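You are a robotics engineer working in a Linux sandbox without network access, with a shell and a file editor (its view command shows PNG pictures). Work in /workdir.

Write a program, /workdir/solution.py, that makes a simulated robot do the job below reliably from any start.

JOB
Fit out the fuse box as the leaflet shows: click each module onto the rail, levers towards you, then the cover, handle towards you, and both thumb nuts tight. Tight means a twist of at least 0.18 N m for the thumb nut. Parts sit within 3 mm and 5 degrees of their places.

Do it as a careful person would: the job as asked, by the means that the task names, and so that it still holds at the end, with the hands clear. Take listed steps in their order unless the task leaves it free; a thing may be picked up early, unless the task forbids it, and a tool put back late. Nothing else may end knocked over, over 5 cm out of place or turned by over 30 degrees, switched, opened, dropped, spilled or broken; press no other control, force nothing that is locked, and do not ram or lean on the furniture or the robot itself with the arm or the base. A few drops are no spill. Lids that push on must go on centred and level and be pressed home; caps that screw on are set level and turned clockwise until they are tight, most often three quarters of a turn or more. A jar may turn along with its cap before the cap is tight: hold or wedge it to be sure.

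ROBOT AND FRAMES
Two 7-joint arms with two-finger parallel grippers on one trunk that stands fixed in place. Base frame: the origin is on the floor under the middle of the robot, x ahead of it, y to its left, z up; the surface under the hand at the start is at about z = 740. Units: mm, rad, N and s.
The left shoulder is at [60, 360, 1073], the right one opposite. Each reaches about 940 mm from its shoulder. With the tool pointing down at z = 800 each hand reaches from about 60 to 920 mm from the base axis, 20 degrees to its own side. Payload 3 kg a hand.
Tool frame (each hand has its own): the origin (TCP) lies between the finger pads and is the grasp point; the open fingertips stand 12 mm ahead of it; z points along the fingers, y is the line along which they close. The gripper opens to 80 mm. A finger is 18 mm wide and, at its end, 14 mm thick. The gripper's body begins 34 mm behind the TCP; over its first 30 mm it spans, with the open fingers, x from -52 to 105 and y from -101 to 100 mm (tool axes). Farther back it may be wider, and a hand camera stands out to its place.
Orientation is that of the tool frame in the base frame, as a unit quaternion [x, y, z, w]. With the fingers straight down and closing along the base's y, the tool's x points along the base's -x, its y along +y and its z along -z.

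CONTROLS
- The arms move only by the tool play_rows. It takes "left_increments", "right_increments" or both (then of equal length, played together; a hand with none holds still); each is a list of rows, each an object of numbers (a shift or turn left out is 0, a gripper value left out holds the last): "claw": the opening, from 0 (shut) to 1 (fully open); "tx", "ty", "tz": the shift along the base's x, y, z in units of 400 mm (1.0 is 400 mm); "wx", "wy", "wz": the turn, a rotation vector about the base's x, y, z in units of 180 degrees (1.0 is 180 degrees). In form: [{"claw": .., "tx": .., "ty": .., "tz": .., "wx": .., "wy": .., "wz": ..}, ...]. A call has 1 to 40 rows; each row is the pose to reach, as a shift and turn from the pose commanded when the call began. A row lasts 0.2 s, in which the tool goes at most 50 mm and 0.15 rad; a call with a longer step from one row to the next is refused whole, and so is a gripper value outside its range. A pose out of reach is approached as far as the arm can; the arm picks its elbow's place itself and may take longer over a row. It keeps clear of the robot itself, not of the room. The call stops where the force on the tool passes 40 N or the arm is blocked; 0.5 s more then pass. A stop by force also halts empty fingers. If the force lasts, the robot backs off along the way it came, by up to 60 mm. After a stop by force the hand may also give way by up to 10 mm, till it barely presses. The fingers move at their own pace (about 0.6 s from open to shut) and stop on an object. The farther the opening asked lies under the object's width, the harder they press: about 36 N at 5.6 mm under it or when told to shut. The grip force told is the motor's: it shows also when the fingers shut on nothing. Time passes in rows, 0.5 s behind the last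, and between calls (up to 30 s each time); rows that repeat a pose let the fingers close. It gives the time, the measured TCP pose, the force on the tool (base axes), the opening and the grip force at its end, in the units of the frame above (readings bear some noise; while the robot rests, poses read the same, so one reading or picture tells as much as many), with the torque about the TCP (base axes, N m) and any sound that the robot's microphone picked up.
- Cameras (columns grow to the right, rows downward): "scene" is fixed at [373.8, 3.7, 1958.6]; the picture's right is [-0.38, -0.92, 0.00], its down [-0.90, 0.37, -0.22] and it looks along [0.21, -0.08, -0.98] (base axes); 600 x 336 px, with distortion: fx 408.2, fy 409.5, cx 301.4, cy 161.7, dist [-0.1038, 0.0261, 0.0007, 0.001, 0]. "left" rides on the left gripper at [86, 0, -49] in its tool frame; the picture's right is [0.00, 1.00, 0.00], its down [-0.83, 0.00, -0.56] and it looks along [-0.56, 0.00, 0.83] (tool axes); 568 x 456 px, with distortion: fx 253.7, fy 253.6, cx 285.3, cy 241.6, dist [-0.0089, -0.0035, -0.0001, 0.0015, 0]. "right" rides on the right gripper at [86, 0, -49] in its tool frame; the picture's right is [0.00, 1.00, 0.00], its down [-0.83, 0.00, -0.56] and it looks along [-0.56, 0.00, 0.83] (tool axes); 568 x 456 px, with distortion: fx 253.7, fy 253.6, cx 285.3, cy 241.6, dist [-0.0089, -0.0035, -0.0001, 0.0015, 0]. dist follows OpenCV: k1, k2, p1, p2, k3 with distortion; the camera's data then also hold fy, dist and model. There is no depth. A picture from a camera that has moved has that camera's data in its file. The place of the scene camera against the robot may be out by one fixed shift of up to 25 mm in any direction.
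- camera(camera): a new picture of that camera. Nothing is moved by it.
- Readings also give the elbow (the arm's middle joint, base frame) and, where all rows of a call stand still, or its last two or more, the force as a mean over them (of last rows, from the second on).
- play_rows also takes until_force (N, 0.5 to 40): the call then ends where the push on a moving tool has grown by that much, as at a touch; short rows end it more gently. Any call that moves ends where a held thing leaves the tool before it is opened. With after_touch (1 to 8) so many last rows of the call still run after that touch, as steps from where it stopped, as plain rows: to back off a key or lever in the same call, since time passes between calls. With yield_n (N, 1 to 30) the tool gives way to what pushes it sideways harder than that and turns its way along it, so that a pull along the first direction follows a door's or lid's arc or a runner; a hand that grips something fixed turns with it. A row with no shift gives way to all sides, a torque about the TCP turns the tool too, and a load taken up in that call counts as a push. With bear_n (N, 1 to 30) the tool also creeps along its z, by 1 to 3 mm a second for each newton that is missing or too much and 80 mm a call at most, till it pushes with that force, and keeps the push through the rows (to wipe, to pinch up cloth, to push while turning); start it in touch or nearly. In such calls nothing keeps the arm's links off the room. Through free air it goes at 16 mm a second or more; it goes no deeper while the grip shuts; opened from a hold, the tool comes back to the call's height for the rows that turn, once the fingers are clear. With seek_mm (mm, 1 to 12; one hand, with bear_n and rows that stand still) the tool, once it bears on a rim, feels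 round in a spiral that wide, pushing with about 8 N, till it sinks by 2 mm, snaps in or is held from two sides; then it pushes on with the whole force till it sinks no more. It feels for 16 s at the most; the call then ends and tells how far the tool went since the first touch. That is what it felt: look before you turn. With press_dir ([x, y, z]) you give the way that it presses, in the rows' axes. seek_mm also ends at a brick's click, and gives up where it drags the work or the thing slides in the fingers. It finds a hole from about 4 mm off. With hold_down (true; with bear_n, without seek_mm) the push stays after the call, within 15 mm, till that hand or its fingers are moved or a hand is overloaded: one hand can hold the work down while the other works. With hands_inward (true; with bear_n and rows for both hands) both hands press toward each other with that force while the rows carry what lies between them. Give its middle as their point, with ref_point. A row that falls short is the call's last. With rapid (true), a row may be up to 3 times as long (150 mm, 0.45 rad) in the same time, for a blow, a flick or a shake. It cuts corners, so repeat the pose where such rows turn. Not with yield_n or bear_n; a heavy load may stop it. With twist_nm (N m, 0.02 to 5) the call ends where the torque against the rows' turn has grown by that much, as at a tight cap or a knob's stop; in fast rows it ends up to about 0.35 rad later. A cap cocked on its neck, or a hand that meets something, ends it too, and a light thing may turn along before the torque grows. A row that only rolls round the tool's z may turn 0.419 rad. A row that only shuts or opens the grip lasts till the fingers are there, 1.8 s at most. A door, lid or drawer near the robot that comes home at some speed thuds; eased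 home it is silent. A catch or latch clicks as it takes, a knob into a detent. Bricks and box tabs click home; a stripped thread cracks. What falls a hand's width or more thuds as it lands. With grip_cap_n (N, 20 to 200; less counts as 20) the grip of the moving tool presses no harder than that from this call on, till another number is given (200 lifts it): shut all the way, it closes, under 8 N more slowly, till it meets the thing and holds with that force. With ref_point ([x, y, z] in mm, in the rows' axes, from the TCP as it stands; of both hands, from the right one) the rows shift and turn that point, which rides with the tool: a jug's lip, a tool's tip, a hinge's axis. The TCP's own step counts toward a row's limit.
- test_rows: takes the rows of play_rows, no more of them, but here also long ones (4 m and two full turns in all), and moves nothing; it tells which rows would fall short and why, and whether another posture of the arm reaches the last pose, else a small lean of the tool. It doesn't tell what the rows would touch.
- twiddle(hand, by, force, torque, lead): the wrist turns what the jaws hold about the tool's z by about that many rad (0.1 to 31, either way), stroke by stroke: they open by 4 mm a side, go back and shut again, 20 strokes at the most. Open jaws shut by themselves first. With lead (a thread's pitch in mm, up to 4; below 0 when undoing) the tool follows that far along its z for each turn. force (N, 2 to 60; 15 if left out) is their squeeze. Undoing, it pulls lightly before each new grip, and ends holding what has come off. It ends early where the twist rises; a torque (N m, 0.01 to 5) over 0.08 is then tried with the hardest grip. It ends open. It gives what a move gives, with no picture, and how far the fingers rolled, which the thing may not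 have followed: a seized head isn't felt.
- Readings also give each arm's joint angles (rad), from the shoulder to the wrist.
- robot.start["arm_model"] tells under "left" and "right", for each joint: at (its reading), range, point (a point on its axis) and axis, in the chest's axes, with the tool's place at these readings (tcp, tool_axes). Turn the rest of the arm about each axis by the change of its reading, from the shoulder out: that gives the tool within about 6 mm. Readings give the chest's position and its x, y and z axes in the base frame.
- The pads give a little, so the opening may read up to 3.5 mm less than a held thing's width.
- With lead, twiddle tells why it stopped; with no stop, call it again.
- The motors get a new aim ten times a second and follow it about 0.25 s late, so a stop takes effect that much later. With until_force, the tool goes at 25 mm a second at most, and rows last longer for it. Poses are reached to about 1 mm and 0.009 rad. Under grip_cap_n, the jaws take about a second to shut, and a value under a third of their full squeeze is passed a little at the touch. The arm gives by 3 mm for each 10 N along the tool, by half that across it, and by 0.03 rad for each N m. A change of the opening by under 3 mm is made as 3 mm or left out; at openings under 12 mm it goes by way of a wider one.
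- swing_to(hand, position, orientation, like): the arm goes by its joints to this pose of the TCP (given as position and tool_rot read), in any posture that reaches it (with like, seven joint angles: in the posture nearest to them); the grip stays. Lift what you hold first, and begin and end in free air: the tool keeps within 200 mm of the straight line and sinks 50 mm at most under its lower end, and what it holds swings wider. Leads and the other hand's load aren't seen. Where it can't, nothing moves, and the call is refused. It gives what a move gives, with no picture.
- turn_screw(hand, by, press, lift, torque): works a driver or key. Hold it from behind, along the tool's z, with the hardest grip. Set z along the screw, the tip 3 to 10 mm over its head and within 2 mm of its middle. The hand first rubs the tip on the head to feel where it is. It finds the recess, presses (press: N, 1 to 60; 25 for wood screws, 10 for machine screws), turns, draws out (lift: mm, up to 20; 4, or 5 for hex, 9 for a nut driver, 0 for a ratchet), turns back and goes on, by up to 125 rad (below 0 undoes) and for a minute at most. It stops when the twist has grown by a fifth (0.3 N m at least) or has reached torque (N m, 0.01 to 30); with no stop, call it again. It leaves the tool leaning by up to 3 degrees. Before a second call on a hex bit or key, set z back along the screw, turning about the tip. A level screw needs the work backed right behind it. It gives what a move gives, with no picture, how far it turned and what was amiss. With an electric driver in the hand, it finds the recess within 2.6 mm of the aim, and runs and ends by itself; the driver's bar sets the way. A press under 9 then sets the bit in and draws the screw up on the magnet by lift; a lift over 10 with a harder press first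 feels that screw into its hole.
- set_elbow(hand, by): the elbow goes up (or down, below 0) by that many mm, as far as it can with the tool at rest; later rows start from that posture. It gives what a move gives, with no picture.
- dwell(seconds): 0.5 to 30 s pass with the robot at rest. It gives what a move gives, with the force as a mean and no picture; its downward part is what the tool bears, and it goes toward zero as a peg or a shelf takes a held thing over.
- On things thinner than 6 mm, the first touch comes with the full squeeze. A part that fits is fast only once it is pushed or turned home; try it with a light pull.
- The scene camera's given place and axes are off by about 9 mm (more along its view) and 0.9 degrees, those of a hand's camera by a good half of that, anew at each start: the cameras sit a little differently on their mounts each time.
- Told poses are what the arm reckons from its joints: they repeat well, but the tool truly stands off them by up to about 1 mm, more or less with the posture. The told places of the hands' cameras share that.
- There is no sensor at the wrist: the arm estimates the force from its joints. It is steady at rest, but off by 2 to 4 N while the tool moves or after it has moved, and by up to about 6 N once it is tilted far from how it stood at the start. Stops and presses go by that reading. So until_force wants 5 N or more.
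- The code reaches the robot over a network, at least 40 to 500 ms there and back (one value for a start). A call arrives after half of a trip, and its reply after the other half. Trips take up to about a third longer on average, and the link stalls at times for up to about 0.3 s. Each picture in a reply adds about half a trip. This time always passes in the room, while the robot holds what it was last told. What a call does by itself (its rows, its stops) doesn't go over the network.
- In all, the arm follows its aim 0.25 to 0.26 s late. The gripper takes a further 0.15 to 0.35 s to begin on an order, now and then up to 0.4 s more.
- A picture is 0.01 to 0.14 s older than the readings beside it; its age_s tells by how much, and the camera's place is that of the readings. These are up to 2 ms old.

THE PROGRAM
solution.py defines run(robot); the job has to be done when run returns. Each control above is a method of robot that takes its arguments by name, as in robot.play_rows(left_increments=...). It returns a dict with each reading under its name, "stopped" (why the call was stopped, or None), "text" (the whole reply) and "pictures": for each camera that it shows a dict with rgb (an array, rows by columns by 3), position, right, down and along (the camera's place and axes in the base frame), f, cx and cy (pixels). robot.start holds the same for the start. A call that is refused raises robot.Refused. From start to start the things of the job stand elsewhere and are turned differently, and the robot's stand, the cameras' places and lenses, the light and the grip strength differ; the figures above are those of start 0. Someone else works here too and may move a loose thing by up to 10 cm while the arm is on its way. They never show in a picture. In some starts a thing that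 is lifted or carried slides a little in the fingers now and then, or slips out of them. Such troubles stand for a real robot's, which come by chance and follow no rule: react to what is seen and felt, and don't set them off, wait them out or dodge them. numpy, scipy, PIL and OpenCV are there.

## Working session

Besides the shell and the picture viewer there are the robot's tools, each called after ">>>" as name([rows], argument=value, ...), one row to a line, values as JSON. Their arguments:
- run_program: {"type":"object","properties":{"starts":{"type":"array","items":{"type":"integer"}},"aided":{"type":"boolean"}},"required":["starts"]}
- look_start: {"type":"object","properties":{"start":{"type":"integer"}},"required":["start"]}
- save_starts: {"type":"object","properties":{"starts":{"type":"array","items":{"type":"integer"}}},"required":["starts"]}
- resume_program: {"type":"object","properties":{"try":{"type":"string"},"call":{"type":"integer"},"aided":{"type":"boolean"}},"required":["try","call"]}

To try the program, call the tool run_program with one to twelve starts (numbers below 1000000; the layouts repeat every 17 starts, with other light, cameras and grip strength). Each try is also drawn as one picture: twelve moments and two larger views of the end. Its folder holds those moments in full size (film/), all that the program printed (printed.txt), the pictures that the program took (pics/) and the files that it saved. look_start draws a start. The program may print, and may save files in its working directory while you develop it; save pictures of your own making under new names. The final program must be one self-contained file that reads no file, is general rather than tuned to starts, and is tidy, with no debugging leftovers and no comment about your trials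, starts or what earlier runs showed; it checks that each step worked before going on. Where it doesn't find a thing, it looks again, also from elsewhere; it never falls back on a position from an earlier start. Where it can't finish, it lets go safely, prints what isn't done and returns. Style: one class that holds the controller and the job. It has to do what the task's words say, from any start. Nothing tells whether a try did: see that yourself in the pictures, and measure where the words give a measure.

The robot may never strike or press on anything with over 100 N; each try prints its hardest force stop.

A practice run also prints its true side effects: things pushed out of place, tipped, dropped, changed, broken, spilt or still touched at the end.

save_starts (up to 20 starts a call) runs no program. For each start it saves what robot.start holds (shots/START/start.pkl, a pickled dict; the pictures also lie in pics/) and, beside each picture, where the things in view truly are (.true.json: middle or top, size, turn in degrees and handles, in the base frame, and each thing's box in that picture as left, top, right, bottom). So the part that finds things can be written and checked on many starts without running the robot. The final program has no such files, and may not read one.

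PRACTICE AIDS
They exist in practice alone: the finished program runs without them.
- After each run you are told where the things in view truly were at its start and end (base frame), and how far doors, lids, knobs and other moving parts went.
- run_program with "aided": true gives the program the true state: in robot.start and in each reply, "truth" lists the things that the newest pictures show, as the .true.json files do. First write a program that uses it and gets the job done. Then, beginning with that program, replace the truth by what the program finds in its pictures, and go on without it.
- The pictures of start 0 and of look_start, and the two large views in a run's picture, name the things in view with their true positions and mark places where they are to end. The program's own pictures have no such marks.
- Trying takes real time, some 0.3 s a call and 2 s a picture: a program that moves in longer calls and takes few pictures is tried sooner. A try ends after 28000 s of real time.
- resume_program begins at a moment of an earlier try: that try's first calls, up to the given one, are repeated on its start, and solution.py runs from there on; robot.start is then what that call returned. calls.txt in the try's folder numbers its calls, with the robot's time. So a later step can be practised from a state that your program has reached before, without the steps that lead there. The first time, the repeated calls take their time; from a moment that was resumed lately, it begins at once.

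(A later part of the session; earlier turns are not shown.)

>>> run_program(starts=[126,127,134,135])

```text
start 126: the program ran to its end; ended at 1127 s after 540 calls; force stops 1, the hardest at 40 N; side effects: none; picture: runs/023_start126/film.png
truly, at the start (base frame, mm): fuse box case middle [639.0, -64.0, 779.0], turned -90.0 degrees; fuse box cover middle [748.0, -475.0, 755.0], turned 70.0 degrees; red isolator middle [838.0, 310.0, 758.0], turned -113.0 degrees; grey trip switch middle [670.0, 454.0, 758.0], turned -3.0 degrees; black breaker middle [582.0, 271.0, 784.0], turned -93.0 degrees; purple breaker middle [697.0, 244.0, 784.0], turned -93.0 degrees; blue breaker middle [579.0, 188.0, 784.0], turned -93.0 degrees; orange breaker middle [586.0, 355.0, 784.0], turned -93.0 degrees; yellow breaker middle [699.0, 288.0, 784.0], turned -93.0 degrees; green breaker middle [584.0, 313.0, 784.0], turned -93.0 degrees; blank module middle [413.0, 110.0, 749.0], turned -175.0 degrees; thumb nut middle [543.0, -306.0, 748.0], turned -75.0 degrees; thumb nut middle [468.0, -385.0, 748.0], turned 169.0 degrees; breaker holder middle [640.0, 269.0, 752.0], turned -93.0 degrees
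truly, at the end (base frame, mm): fuse box case middle [639.0, -64.0, 779.0], turned -90.0 degrees; fuse box cover middle [638.0, -65.0, 814.0], turned -90.0 degrees; red isolator middle [639.0, 17.0, 797.0], turned -90.0 degrees; grey trip switch middle [639.0, -19.0, 797.0], turned -90.0 degrees; black breaker middle [639.0, -45.0, 797.0], turned -90.0 degrees; purple breaker middle [639.0, -64.0, 797.0], turned -90.0 degrees; blue breaker middle [639.0, -82.0, 797.0], turned -90.0 degrees; orange breaker middle [639.0, -100.0, 797.0], turned -90.0 degrees; yellow breaker middle [639.0, -118.0, 797.0], turned -90.0 degrees; green breaker middle [639.0, -135.0, 797.0], turned -90.0 degrees; blank module middle [639.0, -154.0, 793.0], turned -90.0 degrees; thumb nut middle [639.0, 76.0, 817.0], turned -58.0 degrees; thumb nut middle [638.0, -204.0, 817.0], turned -32.0 degrees
 25.1 {'until_force': 8} stopped in row 10 (right hand): the force on the tool changed by as much as was asked; the commanded pose now lies on the row's line, as far along as the tool g
      > r [ 639.6 -203.9  826.1] miss [-0.3  0.1  3.7  0.1 -0.1  0.3] F [-2.8 -2.5 -0.3] w 25.1 {'until_force': 8} stopped in row 2 (right hand): the force on the tool changed by as much as was asked; the commanded pose now lies on the row's line, as far along as the tool go
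      > r [ 639.3 -203.8  829.8] miss [ 0.   0.  -0.1  0.   0.   0. ] F [-5.8 -3.2  5.9] w 25.1 {'bear_n': 6}
    nut depth [-0.34  0.07  6.63]
    nut depth [-0.34  0.07  6.63]
      > r [ 639.2 -203.8  829.7] miss [ 0.2  0.1 -0.1  0.2  0.3 -0.3] F [-5.2 -5.1  6.1] w 25.1 {'bear_n': 6}
      > r [ 639.4 -203.7  831.9] miss [ 0.   0.  -2.3  0.   0.   0. ] F [-3.6 -4.6  2.6] w 25.1 
      > r [ 639.2 -204.   824.7] miss [0. 0. 0. 0. 0. 0.] F [-3.2 -3.5 -1.1] w 40.9 twiddle fingers rolled: 6.999 strokes: 3
      > r [ 639.5 -204.   825.5] miss [0. 0. 0. 0. 0. 0.] F [-1.8 -3.2 -0.5] w 39.4 twiddle fingers rolled: 6.999 strokes: 4
      > r [ 639.3 -204.2  824.3] miss [0. 0. 0. 0. 0. 0.] F [-2.2 -2.7 -0.5] w 39.4 twiddle fingers rolled: 6.999 strokes: 4
      > r [ 639.1 -203.8  825.6] miss [0. 0. 0. 0. 0. 0.] F [-2.  -2.   0.2] w 39.4 twiddle fingers rolled: 6.999 strokes: 4
      > r [ 639.3 -203.7  825.5] miss [0. 0. 0. 0. 0. 0.] F [-3.4 -2.8  0.6] w 39.1 twiddle fingers rolled: 6.999 strokes: 3
      > r [ 639.1 -204.1  826. ] miss [0. 0. 0. 0. 0. 0.] F [-1.7  0.  -0.5] w 38.8 twiddle fingers rolled: 3.072 strokes: 3 stopped: the twist at the wrist rose to the torque asked for
      > r [ 639.1 -204.   826.8] miss [0. 0. 0. 0. 0. 0.] F [-1.1 -1.5  1.3] w 37.8 twiddle fingers rolled: 0.0 strokes: 2 stopped: the twist at the wrist rose to the torque asked for
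      > r [ 639.1 -204.   826.8] miss [0. 0. 0. 0. 0. 0.] F [-1.2 -1.7  1. ] w 40.6 
      > r [ 639.1 -204.1  879.8] miss [-0.2 -0.3 -0.2  0.   0.   0. ] F [-2.4 -1.8  1.1] w 40.6 
  [v107] right [ 638.9 -204.4  879.6] t 1122.6 cpu 131
    case 0.57 182 [639.39 -63.86 739.74] 0.11
    seated second nut 0.9 [-0.52 -0.41  0.27 -0.02 -0.07 -0.  ]
      > r [ 638.9 -204.4  920. ] miss [0.3 0.4 0.7 0.  0.  0. ] F [-3.8 -2.6  0.1] w 79.7 
      > r [ 400. -560. 1050.] miss [ 0.1  0.1  0.1  0.1 -0.2  0.1] F [-1.  -2.5 -0.7] w 79.7 swing [-0.53 -0.45 -0.    2.58 -0.    1.   -0.53] got [-0.52 -0.45 -0.01  2.58 -0.    1.   -0.53] 
The fuse box is fitted out.

start 127: the program ran to its end; ended at 1343 s after 645 calls; force stops 4, the hardest at 40 N; side effects: none; picture: runs/023_start127/film.png
truly, at the start (base frame, mm): fuse box case middle [675.0, -170.0, 779.0], turned -90.0 degrees; fuse box cover middle [816.0, -602.0, 755.0], turned -103.0 degrees; red isolator middle [818.0, 41.0, 761.0], turned -49.0 degrees; grey trip switch middle [855.0, 326.0, 758.0], turned 125.0 degrees; black breaker middle [617.0, 145.0, 784.0], turned -90.0 degrees; purple breaker middle [733.0, 124.0, 784.0], turned -90.0 degrees; blue breaker middle [617.0, 61.0, 784.0], turned -90.0 degrees; orange breaker middle [616.0, 229.0, 784.0], turned -90.0 degrees; yellow breaker middle [733.0, 168.0, 784.0], turned -90.0 degrees; green breaker middle [617.0, 187.0, 784.0], turned -90.0 degrees; blank module middle [542.0, 294.0, 749.0], turned 167.0 degrees; thumb nut middle [477.0, -307.0, 748.0], turned 137.0 degrees; thumb nut middle [397.0, -325.0, 748.0], turned -113.0 degrees; breaker holder middle [675.0, 146.0, 752.0], turned -90.0 degrees
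truly, at the end (base frame, mm): fuse box case middle [675.0, -170.0, 779.0], turned -90.0 degrees; fuse box cover middle [675.0, -169.0, 814.0], turned -90.0 degrees; red isolator middle [675.0, -88.0, 797.0], turned -90.0 degrees; grey trip switch middle [675.0, -125.0, 797.0], turned -90.0 degrees; black breaker middle [675.0, -152.0, 797.0], turned -90.0 degrees; purple breaker middle [675.0, -170.0, 797.0], turned -90.0 degrees; blue breaker middle [675.0, -188.0, 797.0], turned -90.0 degrees; orange breaker middle [675.0, -206.0, 797.0], turned -90.0 degrees; yellow breaker middle [675.0, -224.0, 797.0], turned -90.0 degrees; green breaker middle [675.0, -242.0, 797.0], turned -90.0 degrees; blank module middle [675.0, -260.0, 794.0], turned 90.0 degrees; thumb nut middle [675.0, -30.0, 817.0], turned -25.0 degrees; thumb nut middle [675.0, -310.0, 817.0], turned 92.0 degrees
 -0.01  0.17 -0.  ]
    case 0.95 144 [ 675.09 -169.28  739.93] -0.11
      > r [ 674.7 -309.5  826.4] miss [ 0.2 -0.2  3.5  0.  -0.  -0. ] F [-1.2 -0.2  0.3] w 24.9 {'until_force': 8} stopped in row 10 (right hand): the force on the tool changed by as much as was asked; the commanded pose now lies on the row's line, as far along as the tool g
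      > r [ 674.7 -309.5  826.4] miss [ 0.2 -0.2  3.5  0.  -0.  -0. ] F [-3.6 -0.5  6.5] w 24.9 {'until_force': 8}
      > r [ 674.9 -309.7  829.9] miss [0. 0. 0. 0. 0. 0.] F [-3.7 -0.5  6.4] w 24.9 {'bear_n': 6}
    nut depth [ 0.16 -0.24  6.51]
    nut depth [ 0.16 -0.24  6.51]
      > r [ 674.8 -309.6  829.9] miss [ 0.2 -0.2 -0.1  0.1 -0.1  0.3] F [-4.1  0.3  5. ] w 24.9 {'bear_n': 6}
      > r [ 675.  -309.8  831.6] miss [ 0.   0.  -1.8  0.   0.   0. ] F [-2.   0.5  1.4] w 24.9 
      > r [ 675.3 -310.2  825.6] miss [0. 0. 0. 0. 0. 0.] F [-1.5  0.8 -0.6] w 40.2 twiddle fingers rolled: 6.999 strokes: 4
      > r [ 674.4 -309.6  825.6] miss [0. 0. 0. 0. 0. 0.] F [-0.5  0.1  0.2] w 39.3 twiddle fingers rolled: 6.999 strokes: 4
      > r [ 674.6 -310.3  826.9] miss [0. 0. 0. 0. 0. 0.] F [-0.9  1.3 -0.2] w 39.3 twiddle fingers rolled: 6.999 strokes: 3
      > r [ 674.7 -309.9  826.1] miss [0. 0. 0. 0. 0. 0.] F [-0.8  1.2  0.1] w 39.3 twiddle fingers rolled: 6.999 strokes: 4
      > r [ 673.7 -310.   826. ] miss [0. 0. 0. 0. 0. 0.] F [-1.8  0.6  0.1] w 39.0 twiddle fingers rolled: 6.999 strokes: 4
      > r [ 674.7 -309.3  826.5] miss [0. 0. 0. 0. 0. 0.] F [-1.  -0.4  0.1] w 38.7 twiddle fingers rolled: 2.601 strokes: 4 stopped: the twist at the wrist rose to the torque asked for
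      > r [ 674.5 -309.7  826.6] miss [0. 0. 0. 0. 0. 0.] F [-1.3 -0.1  0. ] w 37.8 twiddle fingers rolled: 0.035 strokes: 2 stopped: the twist at the wrist rose to the torque asked for
      > r [ 674.5 -309.7  826.6] miss [0. 0. 0. 0. 0. 0.] F [-1.3 -0.1  0. ] w 40.8 
      > r [ 674.5 -309.8  879.6] miss [-0.1 -0.3  0.1  0.   0.  -0.2] F [-0.3  0.5 -0.2] w 40.8 
  [v128] right [ 674.4 -310.1  879.7] t 1339.6 cpu 128
    case 0.94 206 [ 674.95 -169.2   739.58] -0.06
    seated second nut 0.87 [ 0.14 -0.13  0.16  0.01  0.02 -0.  ]
      > r [ 674.4 -310.1  920. ] miss [ 0.3  0.3 -0.1  0.1 -0.1  0.2] F [-0.3  0.8 -0.7] w 79.8 
      > r [ 400. -560. 1050.] miss [ 0.1  0.3 -0.2  0.   0.   0. ] F [-0.1  0.3 -1.1] w 79.8 swing [-0.53 -0.45 -0.    2.58  0.    1.   -0.53] got [-0.52 -0.45 -0.01  2.58 -0.01  1.   -0.53] 
The fuse box is fitted out.

start 134: the program ran to its end; ended at 1255 s after 549 calls; force stops 4, the hardest at 40 N; side effects: none; picture: runs/023_start134/film.png
truly, at the start (base frame, mm): fuse box case middle [675.0, -170.0, 779.0], turned -90.0 degrees; fuse box cover middle [810.0, -575.0, 755.0], turned 178.0 degrees; red isolator middle [823.0, 45.0, 758.0], turned 146.0 degrees; grey trip switch middle [779.0, 308.0, 758.0], turned 49.0 degrees; black breaker middle [620.0, 156.0, 784.0], turned -90.0 degrees; purple breaker middle [736.0, 134.0, 784.0], turned -90.0 degrees; blue breaker middle [620.0, 72.0, 784.0], turned -90.0 degrees; orange breaker middle [620.0, 240.0, 784.0], turned -90.0 degrees; yellow breaker middle [736.0, 178.0, 784.0], turned -90.0 degrees; green breaker middle [620.0, 198.0, 784.0], turned -90.0 degrees; blank module middle [435.0, 223.0, 749.0], turned 10.0 degrees; thumb nut middle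 [578.0, -504.0, 748.0], turned 163.0 degrees; thumb nut middle [613.0, -428.0, 748.0], turned 171.0 degrees; breaker holder middle [678.0, 156.0, 752.0], turned -90.0 degrees; leaflet middle [968.0, -170.0, 873.0], turned -90.0 degrees
truly, at the end (base frame, mm): fuse box case middle [674.0, -170.0, 779.0], turned -90.0 degrees; fuse box cover middle [674.0, -170.0, 814.0], turned -90.0 degrees; red isolator middle [674.0, -88.0, 797.0], turned -90.0 degrees; grey trip switch middle [674.0, -124.0, 797.0], turned -90.0 degrees; black breaker middle [675.0, -152.0, 797.0], turned -90.0 degrees; purple breaker middle [675.0, -170.0, 797.0], turned -90.0 degrees; blue breaker middle [674.0, -188.0, 797.0], turned -90.0 degrees; orange breaker middle [674.0, -206.0, 797.0], turned -90.0 degrees; yellow breaker middle [674.0, -224.0, 797.0], turned -90.0 degrees; green breaker middle [675.0, -242.0, 797.0], turned -90.0 degrees; blank module middle [674.0, -260.0, 794.0], turned 90.0 degrees; thumb nut middle [674.0, -310.0, 817.0], turned 83.0 degrees; thumb nut middle [674.0, -30.0, 817.0], turned 34.0 degrees
] w 24.6 {'until_force': 8} stopped in row 10 (right hand): the force on the tool changed by as much as was asked; the commanded pose now lies on the row's line, as far along as the tool g
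      > r [ 675.2 -310.3  826.6] miss [-0.1  0.8  5.3  0.2  0.2  0.2] F [ 0.9  0.4 -1.3] w 24.2 {'until_force': 8} stopped in row 3 (right hand): the force on the tool changed by as much as was asked; the commanded pose now lies on the row's line, as far along as the tool go
      > r [ 675.1 -309.5  831.9] miss [ 0.7 -0.9 -2.2  0.1  0.1  0. ] F [-2.9 -2.8  5.6] w 23.5 {'bear_n': 6}
    nut depth [ 0.6  -0.08  6.08]
    nut depth [ 0.6  -0.08  6.08]
      > r [ 676.  -310.3  829.7] miss [-1.3 -0.5 -0.3 -0.1  0.1 -0.1] F [-3.9 -2.6  5.6] w 23.5 {'bear_n': 6}
      > r [ 674.7 -310.8  831.4] miss [ 0.  0. -2.  0.  0.  0.] F [-2.6 -2.3  3.5] w 23.5 
      > r [ 674.5 -310.   825.6] miss [0. 0. 0. 0. 0. 0.] F [ 1.3 -1.   0.7] w 37.8 twiddle fingers rolled: 6.999 strokes: 4
      > r [ 674.2 -309.8  827.1] miss [0. 0. 0. 0. 0. 0.] F [-0.5  0.6  0.2] w 37.8 twiddle fingers rolled: 6.999 strokes: 4
      > r [ 674.6 -309.9  825.8] miss [0. 0. 0. 0. 0. 0.] F [1.4 1.3 0.5] w 37.8 twiddle fingers rolled: 6.999 strokes: 4
      > r [ 674.3 -309.6  827.1] miss [0. 0. 0. 0. 0. 0.] F [-0.6  0.6  0.2] w 37.8 twiddle fingers rolled: 6.999 strokes: 4
      > r [ 674.6 -309.6  825.6] miss [0. 0. 0. 0. 0. 0.] F [ 1.8  0.6 -0.1] w 37.8 twiddle fingers rolled: 6.999 strokes: 3
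      > r [ 674.1 -309.9  827.3] miss [0. 0. 0. 0. 0. 0.] F [ 1.5 -1.4  0.6] w 37.8 twiddle fingers rolled: 2.601 strokes: 3 stopped: the twist at the wrist rose to the torque asked for
      > r [ 674.1 -310.1  827.3] miss [0. 0. 0. 0. 0. 0.] F [ 0.2 -1.2 -0.2] w 37.8 twiddle fingers rolled: 4.992 strokes: 4 stopped: the twist at the wrist rose to the torque asked for
      > r [ 674.1 -310.1  827.3] miss [0. 0. 0. 0. 0. 0.] F [ 0.1 -1.3 -0.3] w 40.9 
      > r [ 674.4 -309.6  880.3] miss [-0.3 -0.9  0.3  0.   0.   0. ] F [-0.7 -1.   1. ] w 40.9 
  [v094] right [ 674.1 -310.5  880.6] t 1251.4 cpu 120
    case 0.93 166 [ 674.77 -169.26  739.59] -0.1
    seated second nut 0.87 [-0.2  -0.25  0.23  0.06  0.01  0.  ]
      > r [ 674.1 -310.5  920. ] miss [0.3 0.8 0.4 0.  0.  0. ] F [-0.6  1.3 -1. ] w 79.9 
      > r [ 400. -560. 1050.] miss [-0.5  0.1  0.5 -0.2 -0.3 -0.1] F [-0.3 -1.5 -0.3] w 79.9 swing [-0.53 -0.45 -0.    2.58 -0.    1.   -0.53] got [-0.5  -0.45 -0.03  2.59 -0.02  1.   -0.52] 
The fuse box is fitted out.

start 135: the program ran to its end; ended at 1287 s after 497 calls; force stops 1, the hardest at 40 N; side effects: none; picture: runs/023_start135/film.png
truly, at the start (base frame, mm): fuse box case middle [675.0, -170.0, 779.0], turned -90.0 degrees; fuse box cover middle [742.0, -626.0, 755.0], turned -156.0 degrees; red isolator middle [616.0, 75.0, 784.0], turned -73.0 degrees; grey trip switch middle [793.0, 227.0, 758.0], turned -71.0 degrees; black breaker middle [484.0, 114.0, 784.0], turned -73.0 degrees; purple breaker middle [601.0, 126.0, 784.0], turned -73.0 degrees; blue breaker middle [508.0, 33.0, 784.0], turned -73.0 degrees; orange breaker middle [460.0, 194.0, 784.0], turned -73.0 degrees; yellow breaker middle [589.0, 168.0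, 784.0], turned -73.0 degrees; green breaker middle [472.0, 154.0, 784.0], turned -73.0 degrees; blank module middle [496.0, 74.0, 781.0], turned -73.0 degrees; thumb nut middle [543.0, -454.0, 748.0], turned 119.0 degrees; thumb nut middle [447.0, -311.0, 748.0], turned -163.0 degrees; breaker holder middle [539.0, 130.0, 752.0], turned -73.0 degrees
truly, at the end (base frame, mm): fuse box case middle [674.0, -170.0, 779.0], turned -90.0 degrees; fuse box cover middle [674.0, -171.0, 814.0], turned -90.0 degrees; red isolator middle [674.0, -89.0, 797.0], turned -90.0 degrees; grey trip switch middle [674.0, -125.0, 797.0], turned -90.0 degrees; black breaker middle [674.0, -152.0, 797.0], turned -90.0 degrees; purple breaker middle [674.0, -170.0, 797.0], turned -90.0 degrees; blue breaker middle [674.0, -188.0, 797.0], turned -90.0 degrees; orange breaker middle [674.0, -206.0, 797.0], turned -90.0 degrees; yellow breaker middle [674.0, -224.0, 797.0], turned -90.0 degrees; green breaker middle [674.0, -242.0, 797.0], turned -90.0 degrees; blank module middle [674.0, -260.0, 793.0], turned -90.0 degrees; thumb nut middle [675.0, -30.0, 817.0], turned 131.0 degrees; thumb nut middle [673.0, -310.0, 817.0], turned -148.0 degrees
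 row 2 (right hand): the force on the tool changed by as much as was asked; the commanded pose now lies on the row's line, as far along as the tool go
      > r [ 675.2 -309.9  830.5] miss [0. 0. 0. 0. 0. 0.] F [-1.9 -1.4  5.9] w 23.5 {'bear_n': 6}
    nut depth [ 0.13 -0.26  6.39]
    nut depth [ 0.13 -0.26  6.39]
      > r [ 675.  -310.2  830.5] miss [-0.2  0.  -0.2 -0.1 -0.   0.4] F [-1.2 -1.7  7.8] w 23.5 {'bear_n': 6}
      > r [ 674.8 -310.2  833.4] miss [ 0.   0.  -3.1  0.   0.   0. ] F [ 1.5 -1.1  1.8] w 23.5 
      > r [ 673.9 -309.8  826.2] miss [0. 0. 0. 0. 0. 0.] F [ 1.3 -2.6  0.2] w 37.8 twiddle fingers rolled: 6.999 strokes: 3
      > r [ 674.  -309.6  826.4] miss [0. 0. 0. 0. 0. 0.] F [ 1.8 -1.1  0.3] w 37.8 twiddle fingers rolled: 6.999 strokes: 4
      > r [ 674.2 -309.4  825.5] miss [0. 0. 0. 0. 0. 0.] F [ 1.1 -2.1 -0.3] w 37.8 twiddle fingers rolled: 6.999 strokes: 4
      > r [ 674.6 -310.1  825.2] miss [0. 0. 0. 0. 0. 0.] F [ 1.1 -1.7  0.8] w 37.8 twiddle fingers rolled: 6.999 strokes: 4
      > r [ 673.7 -309.   825.6] miss [0. 0. 0. 0. 0. 0.] F [ 0.4 -3.7  0.2] w 37.8 twiddle fingers rolled: 6.999 strokes: 3
      > r [ 674.2 -309.5  826.9] miss [0. 0. 0. 0. 0. 0.] F [ 0.8 -3.5  0.3] w 37.8 twiddle fingers rolled: 2.618 strokes: 3 stopped: the twist at the wrist rose to the torque asked for
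      > r [ 673.6 -309.2  828. ] miss [0. 0. 0. 0. 0. 0.] F [ 1.3 -2.1 -0.5] w 37.5 twiddle fingers rolled: 6.999 strokes: 4
      > r [ 673.8 -309.5  826.7] miss [0. 0. 0. 0. 0. 0.] F [ 1.4 -1.5  0. ] w 37.8 twiddle fingers rolled: 0.035 strokes: 2 stopped: the twist at the wrist rose to the torque asked for
      > r [ 673.8 -309.5  826.8] miss [0. 0. 0. 0. 0. 0.] F [ 1.2 -1.6  1.4] w 37.8 twiddle fingers rolled: 0.017 strokes: 2 stopped: the twist at the wrist rose to the torque asked for
      > r [ 673.8 -309.5  826.8] miss [0. 0. 0. 0. 0. 0.] F [ 1.3 -1.5  1.4] w 40.8 
      > r [ 673.9 -309.3  879.8] miss [-0.6 -0.1 -0.3 -0.1 -0.1  0. ] F [ 2.6 -2.1 -1.1] w 40.8 
  [v108] right [ 673.3 -309.4  879.5] t 1280.5 cpu 138
    case 0.78 128 [ 674.15 -169.26  740.14] 0.06
    seated second nut 0.93 [-0.75 -0.26  0.25  0.   -0.1   0.  ]
      > r [ 673.3 -309.4  920. ] miss [ 0.3  0.4  0.3  0.1  0.1 -0. ] F [ 0.3 -2.6 -0.7] w 79.7 
      > r [ 400. -560. 1050.] miss [ 0.1 -0.2  1.1  0.1 -0.1 -0.3] F [ 0.3 -1.1 -0.4] w 79.7 swing [-0.53 -0.45 -0.    2.58 -0.    1.   -0.53] got [-0.52 -0.45 -0.02  2.58 -0.01  1.   -0.52] 
The fuse box is fitted out.
```

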